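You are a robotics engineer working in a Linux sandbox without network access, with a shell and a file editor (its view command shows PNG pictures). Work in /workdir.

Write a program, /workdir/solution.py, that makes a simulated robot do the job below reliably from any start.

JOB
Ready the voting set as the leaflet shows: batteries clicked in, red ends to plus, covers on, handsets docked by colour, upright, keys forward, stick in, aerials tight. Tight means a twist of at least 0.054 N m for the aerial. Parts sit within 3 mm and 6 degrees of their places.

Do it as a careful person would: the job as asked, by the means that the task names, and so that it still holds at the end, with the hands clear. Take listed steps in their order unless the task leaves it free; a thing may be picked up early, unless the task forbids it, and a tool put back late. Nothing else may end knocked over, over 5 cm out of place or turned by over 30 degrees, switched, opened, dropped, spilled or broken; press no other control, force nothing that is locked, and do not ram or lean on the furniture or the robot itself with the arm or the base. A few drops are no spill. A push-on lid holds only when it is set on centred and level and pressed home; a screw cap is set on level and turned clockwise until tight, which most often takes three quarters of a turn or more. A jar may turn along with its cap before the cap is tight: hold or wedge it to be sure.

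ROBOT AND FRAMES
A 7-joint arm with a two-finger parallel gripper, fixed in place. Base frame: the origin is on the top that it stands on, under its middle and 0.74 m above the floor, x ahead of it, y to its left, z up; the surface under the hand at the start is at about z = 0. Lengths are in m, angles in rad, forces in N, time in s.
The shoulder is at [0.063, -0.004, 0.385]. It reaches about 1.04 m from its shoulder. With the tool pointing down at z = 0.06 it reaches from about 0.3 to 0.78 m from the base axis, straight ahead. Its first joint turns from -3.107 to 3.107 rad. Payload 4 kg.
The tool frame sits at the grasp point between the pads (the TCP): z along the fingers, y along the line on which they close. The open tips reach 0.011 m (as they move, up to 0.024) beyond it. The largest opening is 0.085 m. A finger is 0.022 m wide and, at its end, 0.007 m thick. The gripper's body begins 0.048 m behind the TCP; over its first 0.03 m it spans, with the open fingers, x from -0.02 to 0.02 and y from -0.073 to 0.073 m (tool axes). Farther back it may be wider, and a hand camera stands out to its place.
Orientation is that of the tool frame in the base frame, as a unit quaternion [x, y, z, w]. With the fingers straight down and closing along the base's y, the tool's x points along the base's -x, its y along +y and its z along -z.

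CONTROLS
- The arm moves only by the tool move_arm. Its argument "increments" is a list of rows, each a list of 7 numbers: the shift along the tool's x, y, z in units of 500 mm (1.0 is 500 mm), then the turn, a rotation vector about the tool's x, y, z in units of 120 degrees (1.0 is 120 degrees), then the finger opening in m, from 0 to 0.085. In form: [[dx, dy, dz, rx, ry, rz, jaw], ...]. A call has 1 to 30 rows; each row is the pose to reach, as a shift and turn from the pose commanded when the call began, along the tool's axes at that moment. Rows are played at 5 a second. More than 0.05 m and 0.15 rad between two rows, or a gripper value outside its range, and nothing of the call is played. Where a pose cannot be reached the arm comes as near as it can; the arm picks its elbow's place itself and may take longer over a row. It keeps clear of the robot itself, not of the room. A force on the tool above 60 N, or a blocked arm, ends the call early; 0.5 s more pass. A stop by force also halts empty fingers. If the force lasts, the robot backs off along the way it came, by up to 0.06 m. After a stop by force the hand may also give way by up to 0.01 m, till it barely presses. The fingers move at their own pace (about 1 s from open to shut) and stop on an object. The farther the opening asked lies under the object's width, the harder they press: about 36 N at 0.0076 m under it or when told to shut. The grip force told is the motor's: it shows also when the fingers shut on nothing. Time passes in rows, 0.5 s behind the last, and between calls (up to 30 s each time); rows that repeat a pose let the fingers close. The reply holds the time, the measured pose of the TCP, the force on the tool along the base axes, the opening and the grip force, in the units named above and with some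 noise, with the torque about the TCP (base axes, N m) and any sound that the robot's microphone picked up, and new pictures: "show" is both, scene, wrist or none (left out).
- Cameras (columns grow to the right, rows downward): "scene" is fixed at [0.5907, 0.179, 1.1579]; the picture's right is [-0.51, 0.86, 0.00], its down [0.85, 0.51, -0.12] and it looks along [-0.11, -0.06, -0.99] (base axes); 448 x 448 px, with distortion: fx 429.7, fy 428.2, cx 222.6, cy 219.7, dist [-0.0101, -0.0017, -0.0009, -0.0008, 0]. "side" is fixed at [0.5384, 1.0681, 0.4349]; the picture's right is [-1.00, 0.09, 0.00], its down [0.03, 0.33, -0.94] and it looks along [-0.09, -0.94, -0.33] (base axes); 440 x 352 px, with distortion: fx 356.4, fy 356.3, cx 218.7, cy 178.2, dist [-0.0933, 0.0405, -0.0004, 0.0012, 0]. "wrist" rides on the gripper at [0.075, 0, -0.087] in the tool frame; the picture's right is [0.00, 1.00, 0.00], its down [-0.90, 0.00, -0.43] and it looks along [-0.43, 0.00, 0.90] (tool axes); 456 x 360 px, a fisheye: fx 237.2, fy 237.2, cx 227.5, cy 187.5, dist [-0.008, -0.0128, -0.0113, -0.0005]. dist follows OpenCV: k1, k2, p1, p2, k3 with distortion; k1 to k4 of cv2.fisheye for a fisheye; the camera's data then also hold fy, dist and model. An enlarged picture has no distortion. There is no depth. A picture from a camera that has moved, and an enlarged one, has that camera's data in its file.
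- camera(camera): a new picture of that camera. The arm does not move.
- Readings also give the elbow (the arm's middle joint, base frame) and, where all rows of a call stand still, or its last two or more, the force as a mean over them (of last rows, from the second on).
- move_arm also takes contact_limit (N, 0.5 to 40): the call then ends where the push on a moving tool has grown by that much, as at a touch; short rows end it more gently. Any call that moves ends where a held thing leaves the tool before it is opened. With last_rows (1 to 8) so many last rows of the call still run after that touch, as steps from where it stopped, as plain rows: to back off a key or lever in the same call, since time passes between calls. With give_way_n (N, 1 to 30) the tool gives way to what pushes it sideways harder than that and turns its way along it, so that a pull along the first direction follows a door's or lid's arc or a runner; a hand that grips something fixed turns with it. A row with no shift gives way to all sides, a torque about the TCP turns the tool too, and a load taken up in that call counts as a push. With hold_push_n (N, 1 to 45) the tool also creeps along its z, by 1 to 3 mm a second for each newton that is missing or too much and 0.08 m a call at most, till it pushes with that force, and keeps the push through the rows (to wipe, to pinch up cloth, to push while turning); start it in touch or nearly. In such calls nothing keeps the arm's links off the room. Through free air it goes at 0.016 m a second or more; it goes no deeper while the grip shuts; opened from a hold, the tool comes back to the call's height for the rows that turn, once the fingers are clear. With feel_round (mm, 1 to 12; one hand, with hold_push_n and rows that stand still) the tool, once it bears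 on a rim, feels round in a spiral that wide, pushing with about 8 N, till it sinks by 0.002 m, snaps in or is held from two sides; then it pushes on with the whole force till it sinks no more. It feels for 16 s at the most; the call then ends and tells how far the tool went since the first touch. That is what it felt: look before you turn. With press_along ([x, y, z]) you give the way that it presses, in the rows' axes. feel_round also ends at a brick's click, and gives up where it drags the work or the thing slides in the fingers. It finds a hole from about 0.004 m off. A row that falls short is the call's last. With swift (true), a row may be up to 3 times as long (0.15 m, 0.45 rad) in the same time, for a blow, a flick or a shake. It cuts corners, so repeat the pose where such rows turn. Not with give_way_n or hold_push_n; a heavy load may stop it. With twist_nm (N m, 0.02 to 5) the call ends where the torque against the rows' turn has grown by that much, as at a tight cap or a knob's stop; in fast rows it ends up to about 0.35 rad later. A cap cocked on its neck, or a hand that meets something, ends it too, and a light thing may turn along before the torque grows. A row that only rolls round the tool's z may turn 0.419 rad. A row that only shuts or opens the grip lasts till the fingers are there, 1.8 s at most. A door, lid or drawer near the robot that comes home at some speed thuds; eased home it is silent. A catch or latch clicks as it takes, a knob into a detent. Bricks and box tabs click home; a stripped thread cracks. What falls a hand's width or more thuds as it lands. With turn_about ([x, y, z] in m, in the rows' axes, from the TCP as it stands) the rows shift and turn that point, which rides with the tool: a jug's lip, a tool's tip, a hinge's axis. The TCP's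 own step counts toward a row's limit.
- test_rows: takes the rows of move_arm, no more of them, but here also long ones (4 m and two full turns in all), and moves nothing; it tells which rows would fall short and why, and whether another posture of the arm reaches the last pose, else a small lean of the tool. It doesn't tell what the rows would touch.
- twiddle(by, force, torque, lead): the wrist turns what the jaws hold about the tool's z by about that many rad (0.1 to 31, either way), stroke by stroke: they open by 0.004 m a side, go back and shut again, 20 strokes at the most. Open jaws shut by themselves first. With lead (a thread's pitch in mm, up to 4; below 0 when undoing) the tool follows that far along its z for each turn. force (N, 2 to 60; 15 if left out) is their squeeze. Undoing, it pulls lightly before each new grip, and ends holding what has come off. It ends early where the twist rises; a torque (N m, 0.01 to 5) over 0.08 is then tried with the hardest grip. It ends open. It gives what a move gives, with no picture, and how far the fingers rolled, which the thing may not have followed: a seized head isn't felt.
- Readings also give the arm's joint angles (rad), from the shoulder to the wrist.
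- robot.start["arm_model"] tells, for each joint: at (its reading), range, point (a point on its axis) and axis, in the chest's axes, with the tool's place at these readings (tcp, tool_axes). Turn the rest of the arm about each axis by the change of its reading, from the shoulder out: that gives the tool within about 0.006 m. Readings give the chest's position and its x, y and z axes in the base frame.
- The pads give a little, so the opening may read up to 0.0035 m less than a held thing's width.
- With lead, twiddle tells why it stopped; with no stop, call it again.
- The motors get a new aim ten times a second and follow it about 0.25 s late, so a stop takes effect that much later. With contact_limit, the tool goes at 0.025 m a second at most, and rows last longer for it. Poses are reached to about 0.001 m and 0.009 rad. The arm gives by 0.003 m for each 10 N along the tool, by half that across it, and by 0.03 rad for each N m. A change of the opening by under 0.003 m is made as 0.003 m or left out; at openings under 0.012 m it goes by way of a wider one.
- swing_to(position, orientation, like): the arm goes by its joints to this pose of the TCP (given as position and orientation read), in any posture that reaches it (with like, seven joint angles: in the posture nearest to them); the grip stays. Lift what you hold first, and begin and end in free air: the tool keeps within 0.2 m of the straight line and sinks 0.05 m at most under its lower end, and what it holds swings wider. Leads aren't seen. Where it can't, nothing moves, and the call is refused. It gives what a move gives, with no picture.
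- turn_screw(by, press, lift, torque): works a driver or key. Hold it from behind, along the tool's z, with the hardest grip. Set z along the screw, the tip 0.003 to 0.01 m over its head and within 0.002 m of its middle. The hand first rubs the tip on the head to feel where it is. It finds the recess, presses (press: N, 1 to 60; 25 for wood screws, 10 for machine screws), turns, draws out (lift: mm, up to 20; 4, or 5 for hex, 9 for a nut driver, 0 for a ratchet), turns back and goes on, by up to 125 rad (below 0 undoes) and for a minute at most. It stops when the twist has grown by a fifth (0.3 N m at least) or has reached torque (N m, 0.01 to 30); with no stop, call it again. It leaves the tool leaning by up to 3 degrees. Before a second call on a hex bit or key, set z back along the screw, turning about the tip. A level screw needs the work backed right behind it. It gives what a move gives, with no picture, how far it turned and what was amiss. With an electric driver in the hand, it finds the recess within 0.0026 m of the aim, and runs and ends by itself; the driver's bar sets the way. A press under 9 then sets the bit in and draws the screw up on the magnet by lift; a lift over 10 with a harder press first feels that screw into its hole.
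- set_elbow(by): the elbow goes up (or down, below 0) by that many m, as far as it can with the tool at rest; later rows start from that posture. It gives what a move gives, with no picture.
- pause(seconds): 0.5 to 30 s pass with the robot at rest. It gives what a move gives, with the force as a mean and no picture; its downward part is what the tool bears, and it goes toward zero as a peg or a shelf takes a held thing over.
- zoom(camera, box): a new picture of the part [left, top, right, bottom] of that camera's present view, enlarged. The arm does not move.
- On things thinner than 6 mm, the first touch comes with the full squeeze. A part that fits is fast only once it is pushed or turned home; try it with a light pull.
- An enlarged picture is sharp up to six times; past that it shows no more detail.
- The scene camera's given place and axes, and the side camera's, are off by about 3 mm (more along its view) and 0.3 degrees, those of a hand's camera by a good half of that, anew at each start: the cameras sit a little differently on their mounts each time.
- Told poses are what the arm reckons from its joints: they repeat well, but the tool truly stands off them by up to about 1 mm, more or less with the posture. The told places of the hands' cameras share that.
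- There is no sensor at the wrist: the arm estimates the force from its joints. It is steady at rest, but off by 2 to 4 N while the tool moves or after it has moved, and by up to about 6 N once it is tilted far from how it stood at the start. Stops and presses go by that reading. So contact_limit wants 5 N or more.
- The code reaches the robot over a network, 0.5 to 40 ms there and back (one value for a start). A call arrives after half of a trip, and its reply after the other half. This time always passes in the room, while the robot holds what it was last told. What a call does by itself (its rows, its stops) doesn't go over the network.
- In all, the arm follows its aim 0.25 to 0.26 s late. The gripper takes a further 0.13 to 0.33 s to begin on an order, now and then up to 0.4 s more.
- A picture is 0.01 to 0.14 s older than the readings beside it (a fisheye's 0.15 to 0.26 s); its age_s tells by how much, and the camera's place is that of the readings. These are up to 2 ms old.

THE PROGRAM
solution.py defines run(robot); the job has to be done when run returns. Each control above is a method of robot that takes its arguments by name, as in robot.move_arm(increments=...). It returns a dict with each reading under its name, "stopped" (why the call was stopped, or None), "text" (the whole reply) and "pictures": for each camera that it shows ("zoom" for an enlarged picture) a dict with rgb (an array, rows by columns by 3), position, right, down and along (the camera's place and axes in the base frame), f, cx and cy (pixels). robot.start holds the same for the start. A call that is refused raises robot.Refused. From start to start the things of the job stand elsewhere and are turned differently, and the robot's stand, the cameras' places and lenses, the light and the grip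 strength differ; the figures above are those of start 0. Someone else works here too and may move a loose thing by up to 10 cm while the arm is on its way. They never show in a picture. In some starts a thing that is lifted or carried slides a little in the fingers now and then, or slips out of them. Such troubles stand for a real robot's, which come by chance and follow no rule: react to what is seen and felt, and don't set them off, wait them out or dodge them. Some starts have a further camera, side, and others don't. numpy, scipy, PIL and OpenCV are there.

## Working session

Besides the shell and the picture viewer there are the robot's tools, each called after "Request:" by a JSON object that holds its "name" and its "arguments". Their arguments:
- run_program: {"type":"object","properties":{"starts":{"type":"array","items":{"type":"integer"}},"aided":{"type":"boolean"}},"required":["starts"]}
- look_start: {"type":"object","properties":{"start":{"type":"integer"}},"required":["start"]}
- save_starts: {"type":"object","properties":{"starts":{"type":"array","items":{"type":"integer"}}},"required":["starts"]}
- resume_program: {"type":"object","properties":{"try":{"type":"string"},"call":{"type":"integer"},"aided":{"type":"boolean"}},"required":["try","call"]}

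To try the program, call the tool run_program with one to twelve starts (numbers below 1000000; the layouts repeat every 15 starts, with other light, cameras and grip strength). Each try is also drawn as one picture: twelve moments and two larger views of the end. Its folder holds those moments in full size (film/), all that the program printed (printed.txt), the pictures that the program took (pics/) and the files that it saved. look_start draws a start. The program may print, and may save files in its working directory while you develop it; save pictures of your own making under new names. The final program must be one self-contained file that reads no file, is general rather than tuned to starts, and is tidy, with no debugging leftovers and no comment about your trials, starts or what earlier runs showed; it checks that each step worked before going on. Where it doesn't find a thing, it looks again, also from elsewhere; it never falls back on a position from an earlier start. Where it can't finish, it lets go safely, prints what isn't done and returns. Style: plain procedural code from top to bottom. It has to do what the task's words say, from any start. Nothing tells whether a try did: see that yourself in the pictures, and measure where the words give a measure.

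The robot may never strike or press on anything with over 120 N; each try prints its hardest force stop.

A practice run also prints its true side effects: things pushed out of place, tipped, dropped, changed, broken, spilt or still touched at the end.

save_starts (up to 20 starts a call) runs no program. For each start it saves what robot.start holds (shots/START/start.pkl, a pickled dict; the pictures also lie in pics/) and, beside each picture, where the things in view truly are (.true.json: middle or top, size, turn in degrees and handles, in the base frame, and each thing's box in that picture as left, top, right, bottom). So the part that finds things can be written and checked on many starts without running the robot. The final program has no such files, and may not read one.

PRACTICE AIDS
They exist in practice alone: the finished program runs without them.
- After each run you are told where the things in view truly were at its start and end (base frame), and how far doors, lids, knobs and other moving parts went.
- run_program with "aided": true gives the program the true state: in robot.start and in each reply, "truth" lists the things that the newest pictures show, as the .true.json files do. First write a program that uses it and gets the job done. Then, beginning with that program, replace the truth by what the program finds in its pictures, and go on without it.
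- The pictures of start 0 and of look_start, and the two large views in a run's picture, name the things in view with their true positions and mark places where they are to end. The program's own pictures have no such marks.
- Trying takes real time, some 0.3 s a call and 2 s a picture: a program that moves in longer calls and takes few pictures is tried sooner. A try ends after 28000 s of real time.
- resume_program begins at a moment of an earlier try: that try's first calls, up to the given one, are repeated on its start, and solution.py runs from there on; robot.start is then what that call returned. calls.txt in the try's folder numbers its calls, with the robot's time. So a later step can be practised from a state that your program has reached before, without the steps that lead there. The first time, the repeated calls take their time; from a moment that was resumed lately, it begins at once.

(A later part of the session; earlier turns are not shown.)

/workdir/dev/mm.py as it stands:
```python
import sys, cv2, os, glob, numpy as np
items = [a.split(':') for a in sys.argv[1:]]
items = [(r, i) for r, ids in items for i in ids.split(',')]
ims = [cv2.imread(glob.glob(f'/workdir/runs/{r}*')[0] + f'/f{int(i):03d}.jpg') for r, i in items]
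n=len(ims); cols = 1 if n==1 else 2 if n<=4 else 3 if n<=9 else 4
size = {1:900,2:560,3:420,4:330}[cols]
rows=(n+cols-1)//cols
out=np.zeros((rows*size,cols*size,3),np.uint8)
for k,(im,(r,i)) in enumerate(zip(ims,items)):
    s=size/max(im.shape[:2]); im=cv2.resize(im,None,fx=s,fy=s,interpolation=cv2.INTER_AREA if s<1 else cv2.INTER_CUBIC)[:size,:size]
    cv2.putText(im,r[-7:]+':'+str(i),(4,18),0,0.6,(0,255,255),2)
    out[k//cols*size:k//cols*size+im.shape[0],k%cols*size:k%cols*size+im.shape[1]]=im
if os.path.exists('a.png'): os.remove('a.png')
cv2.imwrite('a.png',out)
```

Request:
{"name": "run_program", "arguments": {"starts": [45,46,47,48,49,52,55,57], "aided": true}}

```text
start 45: the program ran to its end; ended at 1966 s after 1380 calls; force stops 0; side effects: none; picture: runs/043_start45/film.png
truly, at the start (base frame, m): voting dock middle [0.385, -0.044, 0.027], turned -134.0 degrees; blue voting handset middle [0.234, 0.08, 0.012], turned 129.0 degrees; green voting handset middle [0.123, -0.135, 0.012], turned -114.0 degrees; orange voting handset middle [0.316, 0.168, 0.012], turned 9.0 degrees; battery middle [0.668, 0.247, 0.007], turned -132.0 degrees; battery middle [0.626, 0.201, 0.007], turned 114.0 degrees; blue battery cover middle [0.815, 0.184, 0.006], turned -168.0 degrees; battery middle [0.557, 0.448, 0.007], turned -89.0 degrees; battery middle [0.425, 0.394, 0.007], turned 67.0 degrees; green battery cover middle [0.536, 0.13, 0.006], turned -140.0 degrees; battery middle [0.53, -0.037, 0.007], turned -110.0 degrees; battery middle [0.391, 0.285, 0.007], turned 140.0 degrees; orange battery cover middle [0.612, 0.069, 0.006], turned -119.0 degrees; aerial middle [0.231, -0.161, 0.05], turned -127.0 degrees; aerial middle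 [0.171, -0.241, 0.05], turned -127.0 degrees; receiver stick middle [0.201, -0.201, 0.035], turned -127.0 degrees
truly, at the end (base frame, m): voting dock middle [0.383, -0.045, 0.027], turned -135.0 degrees; blue voting handset middle [0.428, 0.023, 0.083], turned -45.0 degrees; green voting handset middle [0.372, -0.034, 0.083], turned -45.0 degrees; orange voting handset middle [0.316, -0.091, 0.083], turned -45.0 degrees; battery middle [0.435, 0.029, 0.086], turned -134.0 degrees; battery middle [0.379, -0.028, 0.086], turned -134.0 degrees; blue battery cover middle [0.432, 0.019, 0.086], turned -51.0 degrees; battery middle [0.366, -0.041, 0.086], turned 46.0 degrees; battery middle [0.323, -0.085, 0.086], turned -134.0 degrees; green battery cover middle [0.376, -0.039, 0.086], turned 135.0 degrees; battery middle [0.422, 0.016, 0.086], turned -134.0 degrees; battery middle [0.31, -0.098, 0.086], turned 45.0 degrees; orange battery cover middle [0.32, -0.096, 0.086], turned 134.0 degrees; aerial middle [0.495, 0.008, 0.091], turned -88.0 degrees; aerial middle [0.331, -0.158, 0.091], turned -34.0 degrees; receiver stick middle [0.384, -0.102, 0.058], turned 43.0 degrees
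batteries in the orange handset: the battery 1 slipped out of the fingers
batteries in the orange handset: the battery 1 slipped out of the fingers
batteries in the orange handset: the battery 1 slipped out of the fingers
batteries in the orange handset: the battery 4 slipped out of the fingers
batteries in the green handset: the green handset slipped out of the fingers
batteries in the green handset: the battery 5 slipped out of the fingers
batteries in the blue handset: the blue handset slipped out of the fingers
docking the orange handset: the orange handset slipped out of the fingers
the stick: the stick slipped out of the fingers
the right aerial: the aerial 2 slipped out of the fingers
the right aerial: the aerial 2 slipped out of the fingers
The voting set is ready.

start 46: the program ran to its end; ended at 2281 s after 1688 calls; force stops 0; side effects: none; picture: runs/043_start46/film.png
truly, at the start (base frame, m): voting dock middle [0.399, -0.06, 0.027], turned -134.0 degrees; blue voting handset middle [0.269, -0.001, 0.012], turned -154.0 degrees; green voting handset middle [0.153, -0.148, 0.012], turned -149.0 degrees; orange voting handset middle [0.387, 0.119, 0.012], turned -135.0 degrees; battery middle [0.556, 0.467, 0.007], turned -142.0 degrees; battery middle [0.454, 0.382, 0.007], turned -83.0 degrees; blue battery cover middle [0.749, 0.225, 0.006], turned -170.0 degrees; battery middle [0.314, 0.14, 0.007], turned -59.0 degrees; battery middle [0.679, 0.363, 0.007], turned -31.0 degrees; green battery cover middle [0.609, 0.044, 0.006], turned -156.0 degrees; battery middle [0.696, -0.047, 0.007], turned -13.0 degrees; battery middle [0.21, 0.076, 0.007], turned -137.0 degrees; orange battery cover middle [0.71, 0.122,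 0.006], turned -117.0 degrees; aerial middle [0.253, -0.221, 0.05], turned -128.0 degrees; aerial middle [0.192, -0.3, 0.05], turned -128.0 degrees; receiver stick middle [0.223, -0.26, 0.035], turned -128.0 degrees
truly, at the end (base frame, m): voting dock middle [0.399, -0.06, 0.027], turned -134.0 degrees; blue voting handset middle [0.444, 0.009, 0.083], turned -34.0 degrees; green voting handset middle [0.387, -0.049, 0.083], turned -40.0 degrees; orange voting handset middle [0.332, -0.106, 0.083], turned -44.0 degrees; battery middle [0.394, -0.043, 0.086], turned -82.0 degrees; battery middle [0.326, -0.113, 0.086], turned 45.0 degrees; blue battery cover middle [0.448, 0.004, 0.086], turned 34.0 degrees; battery middle [0.338, -0.1, 0.086], turned -132.0 degrees; battery middle [0.381, -0.056, 0.086], turned 39.0 degrees; green battery cover middle [0.392, -0.054, 0.086], turned -97.0 degrees; battery middle [0.451, 0.015, 0.086], turned 45.0 degrees; battery middle [0.438, 0.002, 0.086], turned 46.0 degrees; orange battery cover middle [0.336, -0.111, 0.086], turned 137.0 degrees; aerial middle [0.254, -0.221, 0.05], turned -128.0 degrees; aerial middle [0.192, -0.3, 0.05], turned -128.0 degrees; receiver stick middle [0.5, -0.173, 0.005], turned -175.0 degrees
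batteries in the orange handset: the battery 4 slipped out of the fingers
batteries in the orange handset: the battery 6 slipped out of the fingers
batteries in the green handset: the battery 5 slipped out of the fingers
batteries in the green handset: the battery 5 did not click in
batteries in the blue handset: the blue handset slipped out of the fingers
batteries in the blue handset: the battery 3 slipped out of the fingers
batteries in the blue handset: the battery 1 slipped out of the fingers
batteries in the blue handset: the battery 1 does not stay where it was seen
batteries in the blue handset: the battery 1 does not stay where it was seen
batteries in the blue handset: the battery 1 does not stay where it was seen
batteries in the blue handset: the battery 1 does not stay where it was seen
batteries in the blue handset: the battery 1 does not stay where it was seen
the green cover: the green cover slipped out of the fingers
the blue cover: the blue cover slipped out of the fingers
docking the blue handset: the blue handset slipped out of the fingers
the stick: the stick slipped out of the fingers
the stick: the stick lies where the hand cannot get at it
the stick: the stick lies where the hand cannot get at it
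the stick: the stick lies where the hand cannot get at it
the stick: the stick lies where the hand cannot get at it
the stick: the stick lies where the hand cannot get at it
the stick: the stick lies where the hand cannot get at it
the stick: the stick lies where the hand cannot get at it
the stick: the stick lies where the hand cannot get at it
the stick: the stick lies where the hand cannot get at it
the stick: the stick lies where the hand cannot get at it
the stick: the stick lies where the hand cannot get at it
Not done: the stick; the left aerial; the right aerial

start 47: the program ran to its end; ended at 1948 s after 1337 calls; force stops 0; side effects: none; picture: runs/043_start47/film.png
truly, at the start (base frame, m): voting dock middle [0.488, 0.038, 0.027], turned 28.0 degrees; blue voting handset middle [0.361, 0.137, 0.012], turned -139.0 degrees; green voting handset middle [0.216, 0.164, 0.012], turned -106.0 degrees; orange voting handset middle [0.472, 0.241, 0.012], turned -141.0 degrees; battery middle [0.465, 0.362, 0.007], turned -128.0 degrees; battery middle [0.874, 0.329, 0.007], turned -164.0 degrees; blue battery cover middle [0.65, 0.304, 0.006], turned 24.0 degrees; battery middle [0.601, 0.499, 0.007], turned -92.0 degrees; battery middle [0.665, 0.144, 0.007], turned -131.0 degrees; green battery cover middle [0.599, 0.212, 0.006], turned -66.0 degrees; battery middle [0.345, 0.359, 0.007], turned 101.0 degrees; battery middle [0.29, 0.256, 0.007], turned 75.0 degrees; orange battery cover middle [0.788, 0.218, 0.006], turned -139.0 degrees; aerial middle [0.4, -0.14, 0.05], turned -154.0 degrees; aerial middle [0.311, -0.184, 0.05], turned -154.0 degrees; receiver stick middle [0.356, -0.162, 0.035], turned -154.0 degrees
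truly, at the end (base frame, m): voting dock middle [0.488, 0.038, 0.027], turned 28.0 degrees; blue voting handset middle [0.424, -0.014, 0.083], turned 119.0 degrees; green voting handset middle [0.496, 0.024, 0.083], turned 119.0 degrees; orange voting handset middle [0.565, 0.063, 0.083], turned 117.0 degrees; battery middle [0.573, 0.067, 0.086], turned -152.0 degrees; battery middle [0.416, -0.017, 0.086], turned -157.0 degrees; blue battery cover middle [0.421, -0.008, 0.086], turned -150.0 degrees; battery middle [0.432, -0.009, 0.086], turned -153.0 degrees; battery middle [0.488, 0.02, 0.086], turned 29.0 degrees; green battery cover middle [0.493, 0.029, 0.086], turned 119.0 degrees; battery middle [0.557, 0.059, 0.086], turned 28.0 degrees; battery middle [0.504, 0.029, 0.086], turned -153.0 degrees; orange battery cover middle [0.562, 0.068, 0.086], turned 135.0 degrees; aerial middle [0.57, 0.131, 0.091], turned -105.0 degrees; aerial middle [0.365, 0.02, 0.091], turned -60.0 degrees; receiver stick middle [0.504, 0.093, 0.058], turned 29.0 degrees
batteries in the orange handset: the battery 6 slipped out of the fingers
batteries in the orange handset: the battery 1 slipped out of the fingers
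batteries in the blue handset: the battery 5 slipped out of the fingers
batteries in the blue handset: the battery 4 slipped out of the fingers
batteries in the blue handset: the battery 4 slipped out of the fingers
batteries in the blue handset: the battery 4 slipped out of the fingers
the orange cover: the orange cover slipped out of the fingers
the orange cover: the orange cover slipped out of the fingers
docking the orange handset: the orange handset slipped out of the fingers
docking the green handset: there is no clear way for the arm
the stick: the stick slipped out of the fingers
The voting set is ready.

start 48: the program ran to its end; ended at 1830 s after 1284 calls; force stops 0; side effects: none; picture: runs/043_start48/film.png
truly, at the start (base frame, m): voting dock middle [0.46, -0.027, 0.027], turned 35.0 degrees; blue voting handset middle [0.286, 0.04, 0.012], turned -74.0 degrees; green voting handset middle [0.183, -0.053, 0.012], turned -132.0 degrees; orange voting handset middle [0.386, 0.139, 0.012], turned -61.0 degrees; battery middle [0.602, 0.07, 0.007], turned -54.0 degrees; battery middle [0.455, 0.403, 0.007], turned 177.0 degrees; blue battery cover middle [0.784, 0.194, 0.006], turned 87.0 degrees; battery middle [0.35, 0.274, 0.007], turned -50.0 degrees; battery middle [0.547, 0.393, 0.007], turned -178.0 degrees; green battery cover middle [0.562, 0.154, 0.006], turned -116.0 degrees; battery middle [0.428, 0.284, 0.007], turned -141.0 degrees; battery middle [0.679, 0.175, 0.007], turned -170.0 degrees; orange battery cover middle [0.734, 0.291, 0.006], turned 79.0 degrees; aerial middle [0.238, -0.186, 0.05], turned -124.0 degrees; aerial middle [0.183, -0.269, 0.05], turned -124.0 degrees; receiver stick middle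 [0.211, -0.228, 0.035], turned -124.0 degrees
truly, at the end (base frame, m): voting dock middle [0.459, -0.027, 0.027], turned 35.0 degrees; blue voting handset middle [0.403, -0.085, 0.083], turned 122.0 degrees; green voting handset middle [0.469, -0.041, 0.083], turned 120.0 degrees; orange voting handset middle [0.534, 0.005, 0.083], turned 125.0 degrees; battery middle [0.41, -0.08, 0.086], turned 40.0 degrees; battery middle [0.461, -0.045, 0.086], turned 35.0 degrees; blue battery cover middle [0.399, -0.08, 0.086], turned -29.0 degrees; battery middle [0.541, 0.011, 0.086], turned -146.0 degrees; battery middle [0.476, -0.035, 0.086], turned -145.0 degrees; green battery cover middle [0.465, -0.036, 0.086], turned 130.0 degrees; battery middle [0.527, 0.0, 0.086], turned -146.0 degrees; battery middle [0.395, -0.09, 0.086], turned 35.0 degrees; orange battery cover middle [0.531, 0.01, 0.086], turned -61.0 degrees; aerial middle [0.531, 0.074, 0.091], turned 26.0 degrees; aerial middle [0.339, -0.06, 0.091], turned -97.0 degrees; receiver stick middle [0.469, 0.029, 0.058], turned 35.0 degrees
batteries in the orange handset: the battery 4 slipped out of the fingers
batteries in the orange handset: the battery 3 slipped out of the fingers
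batteries in the blue handset: the blue handset slipped out of the fingers
the blue cover: the blue cover slipped out of the fingers
docking the blue handset: the blue handset slipped out of the fingers
the left aerial: the aerial 2 slipped out of the fingers
the right aerial: the aerial 2 slipped out of the fingers
The voting set is ready.

start 49: the program ran to its end; ended at 303 s after 229 calls; force stops 0; side effects: none; picture: runs/043_start49/film.png
truly, at the start (base frame, m): voting dock middle [0.67, -0.14, 0.027], turned 134.0 degrees; blue voting handset middle [0.638, -0.263, 0.012], turned -44.0 degrees; green voting handset middle [0.544, -0.407, 0.012], turned -73.0 degrees; orange voting handset middle [0.475, -0.172, 0.012], turned 84.0 degrees; battery middle [0.289, -0.13, 0.007], turned -24.0 degrees; battery middle [0.364, 0.082, 0.007], turned -159.0 degrees; blue battery cover middle [0.313, 0.182, 0.006], turned -68.0 degrees; battery middle [0.366, -0.305, 0.007], turned 141.0 degrees; battery middle [0.195, -0.189, 0.007], turned 106.0 degrees; green battery cover middle [0.481, 0.056, 0.006], turned 75.0 degrees; battery middle [0.507, -0.039, 0.007], turned 106.0 degrees; battery middle [0.386, 0.22, 0.007], turned -104.0 degrees; orange battery cover middle [0.477, 0.198, 0.006], turned -14.0 degrees; aerial middle [0.746, -0.32, 0.05], turned -45.0 degrees; aerial middle [0.817, -0.39, 0.05], turned -45.0 degrees; receiver stick middle [0.781, -0.355, 0.035], turned -45.0 degrees
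truly, at the end (base frame, m): voting dock middle [0.67, -0.14, 0.027], turned 134.0 degrees; blue voting handset middle [0.638, -0.263, 0.012], turned -44.0 degrees; green voting handset middle [0.544, -0.407, 0.012], turned -73.0 degrees; orange voting handset middle [0.47, -0.18, 0.012], turned 84.0 degrees; battery middle [0.289, -0.13, 0.007], turned -24.0 degrees; battery middle [0.48, -0.178, 0.012], turned 84.0 degrees; blue battery cover middle [0.313, 0.182, 0.006], turned -68.0 degrees; battery middle [0.462, -0.176, 0.012], turned 84.0 degrees; battery middle [0.195, -0.189, 0.007], turned 106.0 degrees; green battery cover middle [0.481, 0.056, 0.006], turned 75.0 degrees; battery middle [0.526, -0.087, 0.007], turned 111.0 degrees; battery middle [0.386, 0.22, 0.007], turned -104.0 degrees; orange battery cover middle [0.477, 0.198, 0.006], turned -14.0 degrees; aerial middle [0.746, -0.32, 0.05], turned -45.0 degrees; aerial middle [0.817, -0.39, 0.05], turned -45.0 degrees; receiver stick middle [0.781, -0.355, 0.035], turned -45.0 degrees
batteries in the orange handset: the battery 3 slipped out of the fingers
batteries in the orange handset: the battery 6 was not between the fingers
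batteries in the orange handset: the battery 5 slipped out of the fingers
batteries in the green handset: the green handset lies where the hand cannot get at it
CRASH lls
    return [(world[handset]["pose"] @ shift(0.003, side * 0.009, 0), 0) for side in sides
             ~~~~~~~~~~~~~~~~~~~~~~~^~~~~~~~~~~~~~~~~~~~~~~~~~~~~~~
ValueError: matmul: Input operand 0 does not have enough dimensions (has 0, gufunc core with signature (n?,k),(k,m?)->(n?,m?) requires 1)

start 52: the program ran to its end; ended at 2010 s after 1462 calls; force stops 0; side effects: none; picture: runs/043_start52/film.png
truly, at the start (base frame, m): voting dock middle [0.475, 0.073, 0.027], turned -151.0 degrees; blue voting handset middle [0.336, 0.133, 0.012], turned -140.0 degrees; green voting handset middle [0.258, 0.171, 0.012], turned -142.0 degrees; orange voting handset middle [0.374, 0.389, 0.012], turned -32.0 degrees; battery middle [0.587, 0.506, 0.007], turned -13.0 degrees; battery middle [0.446, 0.229, 0.007], turned 19.0 degrees; blue battery cover middle [0.815, 0.375, 0.006], turned -161.0 degrees; battery middle [0.678, 0.348, 0.007], turned 30.0 degrees; battery middle [0.494, 0.281, 0.007], turned 14.0 degrees; green battery cover middle [0.621, 0.261, 0.006], turned -120.0 degrees; battery middle [0.746, 0.429, 0.007], turned 141.0 degrees; battery middle [0.479, 0.437, 0.007], turned 8.0 degrees; orange battery cover middle [0.743, 0.247, 0.006], turned 160.0 degrees; aerial middle [0.289, -0.09, 0.05], turned -119.0 degrees; aerial middle [0.241, -0.177, 0.05], turned -119.0 degrees; receiver stick middle [0.265, -0.133, 0.035], turned -119.0 degrees
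truly, at the end (base frame, m): voting dock middle [0.478, 0.072, 0.027], turned -151.0 degrees; blue voting handset middle [0.54, 0.125, 0.083], turned -61.0 degrees; green voting handset middle [0.471, 0.086, 0.083], turned -61.0 degrees; orange voting handset middle [0.401, 0.047, 0.083], turned -61.0 degrees; battery middle [0.532, 0.121, 0.086], turned 28.0 degrees; battery middle [0.463, 0.081, 0.086], turned -149.0 degrees; blue battery cover middle [0.543, 0.12, 0.086], turned -149.0 degrees; battery middle [0.479, 0.089, 0.086], turned -150.0 degrees; battery middle [0.409, 0.05, 0.086], turned -150.0 degrees; green battery cover middle [0.474, 0.08, 0.086], turned 25.0 degrees; battery middle [0.548, 0.129, 0.086], turned -149.0 degrees; battery middle [0.393, 0.042, 0.086], turned -150.0 degrees; orange battery cover middle [0.404, 0.041, 0.086], turned 120.0 degrees; aerial middle [0.601, 0.093, 0.091], turned 134.0 degrees; aerial middle [0.397, -0.022, 0.091], turned -159.0 degrees; receiver stick middle [0.463, 0.018, 0.058], turned -150.0 degrees
batteries in the orange handset: the battery 6 slipped out of the fingers
batteries in the orange handset: the battery 2 slipped out of the fingers
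the orange cover: the orange cover slipped out of the fingers
docking the orange handset: the orange handset slipped out of the fingers
docking the blue handset: the blue handset slipped out of the fingers
the left aerial: the aerial 1 slipped out of the fingers
the left aerial: the aerial 2 slipped out of the fingers
The voting set is ready.

start 55: the program ran to its end; ended at 1825 s after 1243 calls; force stops 0; side effects: none; picture: runs/043_start55/film.png
truly, at the start (base frame, m): voting dock middle [0.38, -0.117, 0.027], turned -116.0 degrees; blue voting handset middle [0.229, 0.023, 0.012], turned -22.0 degrees; green voting handset middle [0.099, -0.201, 0.012], turned -114.0 degrees; orange voting handset middle [0.293, 0.122, 0.012], turned 108.0 degrees; battery middle [0.422, 0.089, 0.007], turned -31.0 degrees; battery middle [0.397, 0.37, 0.007], turned -179.0 degrees; blue battery cover middle [0.69, 0.236, 0.006], turned -137.0 degrees; battery middle [0.413, 0.27, 0.007], turned 168.0 degrees; battery middle [0.566, 0.385, 0.007], turned -23.0 degrees; green battery cover middle [0.509, 0.067, 0.006], turned -149.0 degrees; battery middle [0.609, 0.037, 0.007], turned -48.0 degrees; battery middle [0.603, 0.159, 0.007], turned 162.0 degrees; orange battery cover middle [0.7, 0.109, 0.006], turned 161.0 degrees; aerial middle [0.25, -0.304, 0.05], turned -129.0 degrees; aerial middle [0.187, -0.382, 0.05], turned -129.0 degrees; receiver stick middle [0.219, -0.343, 0.035], turned -129.0 degrees
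truly, at the end (base frame, m): voting dock middle [0.381, -0.117, 0.027], turned -116.0 degrees; blue voting handset middle [0.402, -0.038, 0.083], turned -26.0 degrees; green voting handset middle [0.367, -0.11, 0.083], turned -26.0 degrees; orange voting handset middle [0.331, -0.181, 0.083], turned -27.0 degrees; battery middle [0.327, -0.19, 0.086], turned -112.0 degrees; battery middle [0.398, -0.046, 0.086], turned -116.0 degrees; blue battery cover middle [0.407, -0.04, 0.086], turned 103.0 degrees; battery middle [0.335, -0.174, 0.086], turned -116.0 degrees; battery middle [0.406, -0.03, 0.086], turned 64.0 degrees; green battery cover middle [0.372, -0.113, 0.086], turned 173.0 degrees; battery middle [0.364, -0.118, 0.086], turned -74.0 degrees; battery middle [0.372, -0.102, 0.086], turned -155.0 degrees; orange battery cover middle [0.336, -0.184, 0.086], turned -119.0 degrees; aerial middle [0.47, -0.031, 0.091], turned -25.0 degrees; aerial middle [0.367, -0.24, 0.091], turned -114.0 degrees; receiver stick middle [0.399, -0.171, 0.058], turned -116.0 degrees
batteries in the orange handset: the orange handset slipped out of the fingers
batteries in the orange handset: the battery 3 slipped out of the fingers
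batteries in the green handset: the green handset slipped out of the fingers
batteries in the blue handset: the battery 4 slipped out of the fingers
docking the green handset: the green handset slipped out of the fingers
The voting set is ready.

start 57: the program ran to its end; ended at 1551 s after 1194 calls; force stops 0; side effects: none; picture: runs/043_start57/film.png
truly, at the start (base frame, m): voting dock middle [0.443, -0.006, 0.027], turned -135.0 degrees; blue voting handset middle [0.349, 0.077, 0.012], turned -138.0 degrees; green voting handset middle [0.195, 0.046, 0.012], turned -147.0 degrees; orange voting handset middle [0.399, 0.28, 0.012], turned -165.0 degrees; battery middle [0.667, 0.077, 0.007], turned -30.0 degrees; battery middle [0.582, 0.458, 0.007], turned 46.0 degrees; blue battery cover middle [0.777, 0.407, 0.006], turned -102.0 degrees; battery middle [0.836, 0.181, 0.007], turned 166.0 degrees; battery middle [0.609, 0.241, 0.007], turned 46.0 degrees; green battery cover middle [0.607, 0.153, 0.006], turned -110.0 degrees; battery middle [0.478, 0.2, 0.007], turned 0.0 degrees; battery middle [0.42, 0.156, 0.007], turned 16.0 degrees; orange battery cover middle [0.715, 0.189, 0.006], turned -111.0 degrees; aerial middle [0.324, -0.181, 0.05], turned -152.0 degrees; aerial middle [0.235, -0.228, 0.05], turned -152.0 degrees; receiver stick middle [0.28, -0.204, 0.035], turned -152.0 degrees
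truly, at the end (base frame, m): voting dock middle [0.443, -0.006, 0.027], turned -135.0 degrees; blue voting handset middle [0.489, 0.061, 0.083], turned -45.0 degrees; green voting handset middle [0.433, 0.005, 0.083], turned -45.0 degrees; orange voting handset middle [0.376, -0.051, 0.083], turned 10.0 degrees; battery middle [0.483, 0.055, 0.086], turned 44.0 degrees; battery middle [0.427, -0.002, 0.086], turned 43.0 degrees; blue battery cover middle [0.494, 0.057, 0.086], turned 40.0 degrees; battery middle [0.496, 0.067, 0.086], turned -126.0 degrees; battery middle [0.439, 0.011, 0.086], turned -135.0 degrees; green battery cover middle [0.437, 0.001, 0.086], turned -45.0 degrees; battery middle [0.37, -0.058, 0.086], turned 45.0 degrees; battery middle [0.382, -0.045, 0.086], turned 43.0 degrees; orange battery cover middle [0.38, -0.055, 0.086], turned -40.0 degrees; aerial middle [0.324, -0.181, 0.05], turned -152.0 degrees; aerial middle [0.235, -0.228, 0.05], turned -152.0 degrees; receiver stick middle [0.408, -0.207, 0.005], turned 75.0 degrees
batteries in the orange handset: the battery 2 slipped out of the fingers
batteries in the orange handset: the battery 3 slipped out of the fingers
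the orange cover: the orange cover slipped out of the fingers
docking the orange handset: the orange handset slipped out of the fingers
the stick: the stick slipped out of the fingers
the stick: the stick lies where the hand cannot get at it
the stick: the stick lies where the hand cannot get at it
the stick: the stick lies where the hand cannot get at it
the stick: the stick lies where the hand cannot get at it
the stick: the stick lies where the hand cannot get at it
the stick: the stick lies where the hand cannot get at it
the stick: the stick lies where the hand cannot get at it
the stick: the stick lies where the hand cannot get at it
the stick: the stick lies where the hand cannot get at it
the stick: the stick lies where the hand cannot get at it
the stick: the stick lies where the hand cannot get at it
Not done: the stick; the left aerial; the right aerial
```

```bash
cd /workdir/dev; L=/workdir/runs/043_start49/log.txt; tail -42 $L | cut -c1-170
```

```text
  271.0 c201    take green handset fn
  271.0 c201    trouble the green handset lies where the hand cannot get at it
  271.0 c201   survey
  276.1 c208    fallen f022 green handset None  truth ([0.544, -0.407, 0.012], -73.0, 0) 0.1s
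  276.1 c208    fallen f023 green handset None  truth ([0.544, -0.407, 0.012], -73.0, 0) 1.0s
  276.1 c208    overview f024
  281.5 c214    fallen f025 green handset None  truth ([0.544, -0.407, 0.012], -73.0, 0) 0.1s
  281.5 c214    fallen f026 green handset None  truth ([0.544, -0.407, 0.012], -73.0, 0) 1.0s
  281.5 c214    overview f027
  287.4 c217    fallen f028 green handset None  truth ([0.544, -0.407, 0.012], -73.0, 0) 0.1s
  287.4 c217    fallen f029 green handset None  truth ([0.544, -0.407, 0.012], -73.0, 0) 0.1s
  287.4 c217    overview f030
  291.4 c220    fallen f031 green handset None  truth ([0.544, -0.407, 0.012], -73.0, 0) 0.1s
  291.4 c220    fallen f032 green handset None  truth ([0.544, -0.407, 0.012], -73.0, 0) 0.1s
  291.4 c220    overview f033
  295.4 c223    fallen f034 green handset None  truth ([0.544, -0.407, 0.012], -73.0, 0) 0.1s
  295.4 c223    fallen f035 green handset None  truth ([0.544, -0.407, 0.012], -73.0, 0) 0.1s
  295.4 c223    overview f036
  299.3 c226    fallen f037 green handset None  truth ([0.544, -0.407, 0.012], -73.0, 0) 0.1s
  299.3 c226    fallen f038 green handset None  truth ([0.544, -0.407, 0.012], -73.0, 0) 0.1s
  299.3 c226    overview f039
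  303.3 c229    fallen f040 green handset None  truth ([0.544, -0.407, 0.012], -73.0, 0) 0.1s
  303.3 c229    fallen f041 green handset None  truth ([0.544, -0.407, 0.012], -73.0, 0) 0.1s
  303.3 c229    overview f042
  303.3 c229   Traceback (most recent call last):
  File "solution.py", line 2661, in run
    _run(_Robot(robot))
    ~~~~^^^^^^^^^^^^^^^
  File "solution.py", line 2425, in run
    left = work()
  File "solution.py", line 2386, in work
    step(*arguments)
    ~~~~^^^^^^^^^^^^
  File "solution.py", line 2137, in fit_battery
    if 2 - len(cells(handset)) >= count:
               ~~~~~^^^^^^^^^
  File "solution.py", line 2092, in cells
    return [(world[handset]["pose"] @ shift(0.003, side * 0.009, 0), 0) for side in sides
             ~~~~~~~~~~~~~~~~~~~~~~~^~~~~~~~~~~~~~~~~~~~~~~~~~~~~~~
ValueError: matmul: Input operand 0 does not have enough dimensions (has 0, gufunc core with signature (n?,k),(k,m?)->(n?,m?) requires 1)

  303.3 c229   end
```

```bash
cd /workdir/dev; for r in 46 57; do L=/workdir/runs/043_start$r/log.txt; n=$(grep -n "the stick slipped" $L | head -1 | cut -d: -f1); sed -n "$((n-3)),$((n+26))p" $L | grep -v "overview\|survey" | cut -c1-165; echo; done
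```

```text
 2018.7 c1492   low way len 0.03 top 0.146 0.3s q [-0.54, 0.85, -0.12, 1.64, -0.07, 1.15, -0.3]
 2019.8 c1493   followed miss 0.0006 q [-0.45, 0.86, 0.03, 1.65, -0.18, 1.12, -0.19]
 2019.8 c1493   TEST drop stick [400.1 -116.5 111.6 -0.6 -0.5 45.7]
 2022.8 c1495   trouble the stick slipped out of the fingers
 2028.4 c1502   fallen f138 stick [496.5 -149.5 23.7 2.5 -11.8 12.2] yaw 12 tilt 12 truth ([0.5, -0.173, 0.005], -175.0, 90) 0.7s
 2028.4 c1502   examine stick
 2043.6 c1512    fallen f140 stick [499.9 -173.1 4.7 6.9 -123.5 -125.5] yaw -174 tilt 89 truth ([0.5, -0.173, 0.005], -175.0, 90) 1.1s
 2043.6 c1512  take stick fn
 2043.6 c1512  move_aside stick list
 2043.6 c1512   take stick fn
 2043.6 c1512   move_aside stick
 2043.6 c1512    take stick fn
 2043.6 c1512    trouble the stick lies where the hand cannot get at it
 2051.9 c1519   fallen f141 stick [495.9 -148.9 23.6 17.5 -4.1 -162.0] yaw -162 tilt 13 truth ([0.5, -0.173, 0.005], -175.0, 90) 0.7s
 2051.9 c1519   examine stick
 2065.2 c1528    fallen f143 stick [500.0 -173.4 4.5 6.0 -124.4 -124.4] yaw -174 tilt 90 truth ([0.5, -0.173, 0.005], -175.0, 90) 1.0s
 2065.2 c1528  take stick fn
 2065.2 c1528  move_aside stick list
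 2065.2 c1528   take stick fn
 2065.2 c1528   move_aside stick
 2065.2 c1528    take stick fn
 2065.2 c1528    drag_out stick
 2065.2 c1528    trouble the stick lies where the hand cannot get at it
 2073.3 c1535   fallen f144 stick [496.2 -148.5 23.6 17.6 -4.2 -162.6] yaw -163 tilt 13 truth ([0.5, -0.173, 0.005], -175.0, 90) 0.7s

 1186.6 c1006   low way len 0.24 top 0.177 0.4s q [-0.45, 0.89, -0.17, 1.55, -0.1, 1.18, -0.42]
 1189.9 c1007   followed miss 0.0006 q [-0.69, 0.81, -0.15, 1.67, -0.07, 1.16, -0.32]
 1189.9 c1007   TEST drop stick [373.4 -148.7 139.6 0.2 -0.1 -143.4]
 1192.7 c1009   trouble the stick slipped out of the fingers
 1198.6 c1016   fallen f078 stick [419.9 -155.9 11.3 41.5 -64.3 -95.3] yaw -111 tilt 67 truth ([0.408, -0.157, 0.005], 75.0, 90) 0.9s
 1198.6 c1016   examine stick
 1217.4 c1025    fallen f080 stick [418.9 -159.7 5.4 58.7 -76.1 -82.8] yaw -105 tilt 85 truth ([0.408, -0.157, 0.005], 75.0, 90) 1.6s
 1217.4 c1025  take stick fn
 1217.4 c1025  move_aside stick list
 1217.4 c1025   take stick fn
 1217.4 c1025   move_aside stick
 1217.4 c1025    take stick fn
 1217.4 c1025    trouble the stick lies where the hand cannot get at it
 1228.2 c1031   fallen f081 stick [420.0 -157.0 9.8 46.5 -66.6 -94.0] yaw -110 tilt 71 truth ([0.408, -0.157, 0.005], 75.0, 90) 0.8s
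 1228.2 c1031   examine stick
 1245.1 c1039    fallen f083 stick [418.9 -159.9 5.4 58.1 -76.3 -82.0] yaw -105 tilt 85 truth ([0.408, -0.157, 0.005], 75.0, 90) 1.4s
 1245.1 c1039  take stick fn
 1245.1 c1039  move_aside stick list
 1245.1 c1039   take stick fn
 1245.1 c1039   move_aside stick
 1245.1 c1039    take stick fn
 1245.1 c1039    drag_out stick
 1259.8 c1042     press 0.0174 6 0.0020
 1262.7 c1046      -> 0.0339
 1266.5 c1048    trouble the stick lies where the hand cannot get at it
```

```bash
cd /workdir/dev; python3 mm.py 043_start46:139,140 043_start57:79,80 043_start49:24,21; L=/workdir/runs/043_start49/log.txt; grep -n "green handset\|trouble\|moved" $L | grep -v "fallen.*None" | cut -c1-170 | head -20; tail -30 /workdir/runs/043_start57/log.txt | grep "fallen\|drag\|press\|->" | cut -c1-160
```

```text
14:   53.5 c39     trouble the battery 3 slipped out of the fingers
23:   97.9 c66     trouble the battery 6 was not between the fingers
62:  195.4 c143    trouble the battery 5 slipped out of the fingers
92:  271.0 c201   move_aside green handset list
93:  271.0 c201    take green handset fn
94:  271.0 c201    trouble the green handset lies where the hand cannot get at it
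 1466.3 c1154   drag_out stick
 1475.7 c1160   fallen f102 stick [417.6 -208.1 5.6 56.1 -77.3 -84.8] yaw -107 tilt 84 truth ([0.408, -0.207, 0.005], 75.0, 90) 0.8s
 1492.3 c1168    fallen f104 stick [455.6 -244.7 18.6 34.6 -36.4 8.8] yaw -3 tilt 50 truth ([0.408, -0.207, 0.005], 75.0, 90) 1.3s
 1492.3 c1168   drag_out stick
 1501.6 c1174   fallen f105 stick [417.6 -208.4 5.4 57.0 -78.1 -83.9] yaw -107 tilt 86 truth ([0.408, -0.207, 0.005], 75.0, 90) 0.8s
 1516.9 c1180    fallen f107 stick [460.9 -240.3 18.3 35.8 -36.6 7.0] yaw -6 tilt 51 truth ([0.408, -0.207, 0.005], 75.0, 90) 1.4s
 1516.9 c1180   drag_out stick
 1526.2 c1186   fallen f108 stick [416.9 -205.9 10.7 15.3 -85.4 -47.5] yaw -101 tilt 84 truth ([0.408, -0.207, 0.005], 75.0, 90) 0.8s
 1541.5 c1192    fallen f110 stick [458.6 -241.9 11.6 31.1 72.9 103.0] yaw 123 tilt 67 truth ([0.408, -0.207, 0.005], 75.0, 90) 1.3s
 1541.5 c1192   drag_out stick
```

View /workdir/dev/a.png

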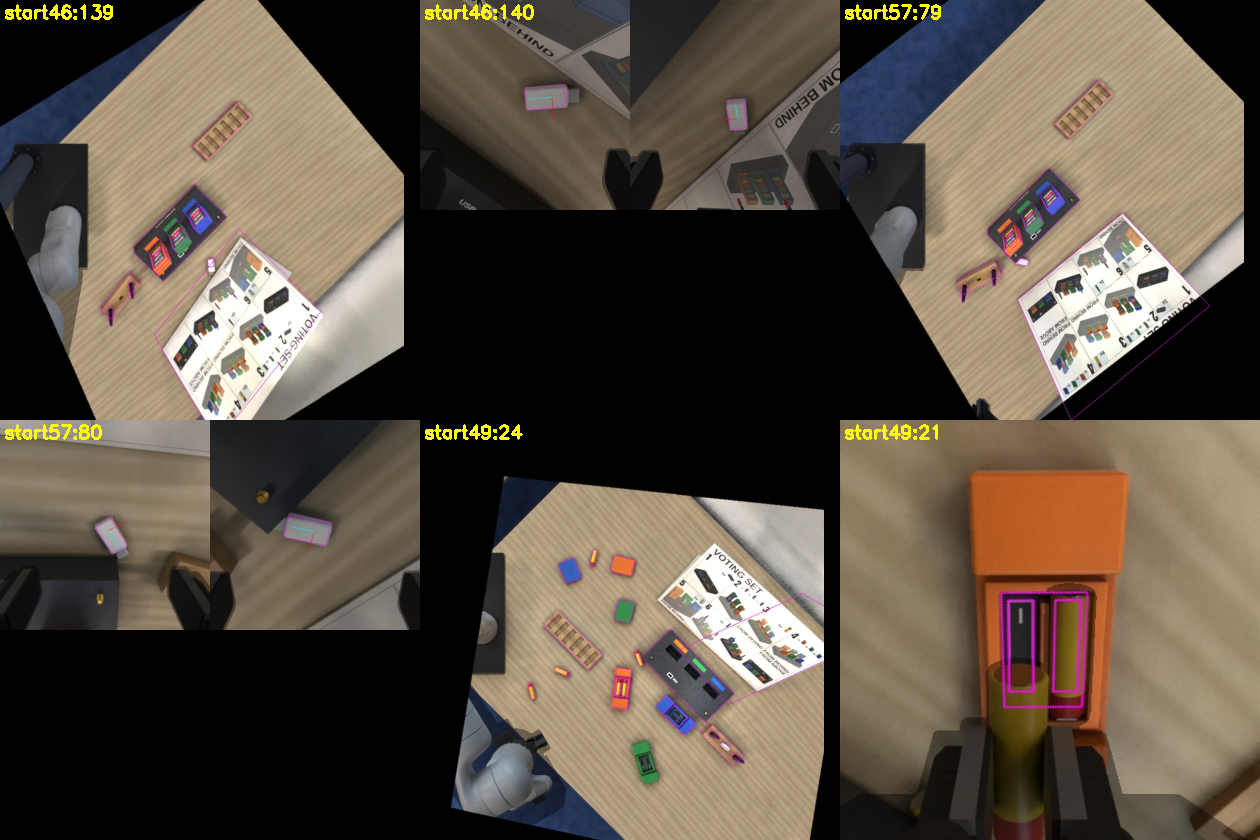

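```bash
cd /workdir/dev; ls; wc -l p*.py; cat build.sh; nproc; free -g
```

```text
a.png
b.png
build.sh
c2.py
calib.py
cmp.py
col.py
drops.py
drops_x.py
dry.py
dt.sh
e.py
e1.py
e2.py
e3.py
e4.py
ed.py
ex1.py
ex10.py
ex11.py
ex2.py
ex3.py
ex4.py
ex5.py
ex6.py
ex7.py
ex8.py
ex9.py
ex_base.py
ex_m.py
final.py
fing.py
he.pkl
layouts.pkl
ld.py
lg.sh
m.py
mk_layouts.py
mm.py
mont.py
o1.txt
o2.txt
old1
old_p1.py
old_p3.py
p1_geometry.py
p2_arm.py
p3_vision.py
p4_space.py
p5_plans.py
p6_looking.py
p6b_fallen.py
p7_handling.py
p8_job.py
r_new.pkl
r_old.pkl
rd.sh
rect.py
slip.sh
slip_x.py
sm.sh
st.py
t.py
t1.py
t10.py
t11.py
t12.py
t13.py
t14.py
t2.py
t20.py
t21.py
t3.py
t4.py
t5.py
t6.py
t7.py
t8.py
t9.py
t_a.py
t_all.py
t_bay.py
t_dock.py
t_ev.py
t_fall.py
t_lv.py
t_rect.py
t_reg.py
t_sharp.py
t_stick.py
t_stud.py
t_top.py
t_way.py
tail_dev.py
top.py
vt.py
x.py
   199 p1_geometry.py
    79 p2_arm.py
   272 p3_vision.py
   313 p4_space.py
   221 p5_plans.py
   425 p6_looking.py
   268 p6b_fallen.py
   297 p7_handling.py
   353 p8_job.py
  2427 total
#!/bin/bash
cd /workdir/dev
cat p1_geometry.py p2_arm.py p3_vision.py p4_space.py p5_plans.py p6_looking.py p6b_fallen.py p7_handling.py p8_job.py > final.py
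if [ "$1" = final ]; then cp final.py ../solution.py; else (cat final.py; echo; echo "_EXTRA = '${EXTRA}'.split()"; cat tail_dev.py $1) > ../solution.py; fi
python3 -m py_compile ../solution.py && wc -l final.py; python3 -m pyflakes final.py 2>/dev/null
true
2
               total        used        free      shared  buff/cache   available
Mem:               3           0           3           0           0           3
Swap:              0           0           0
```

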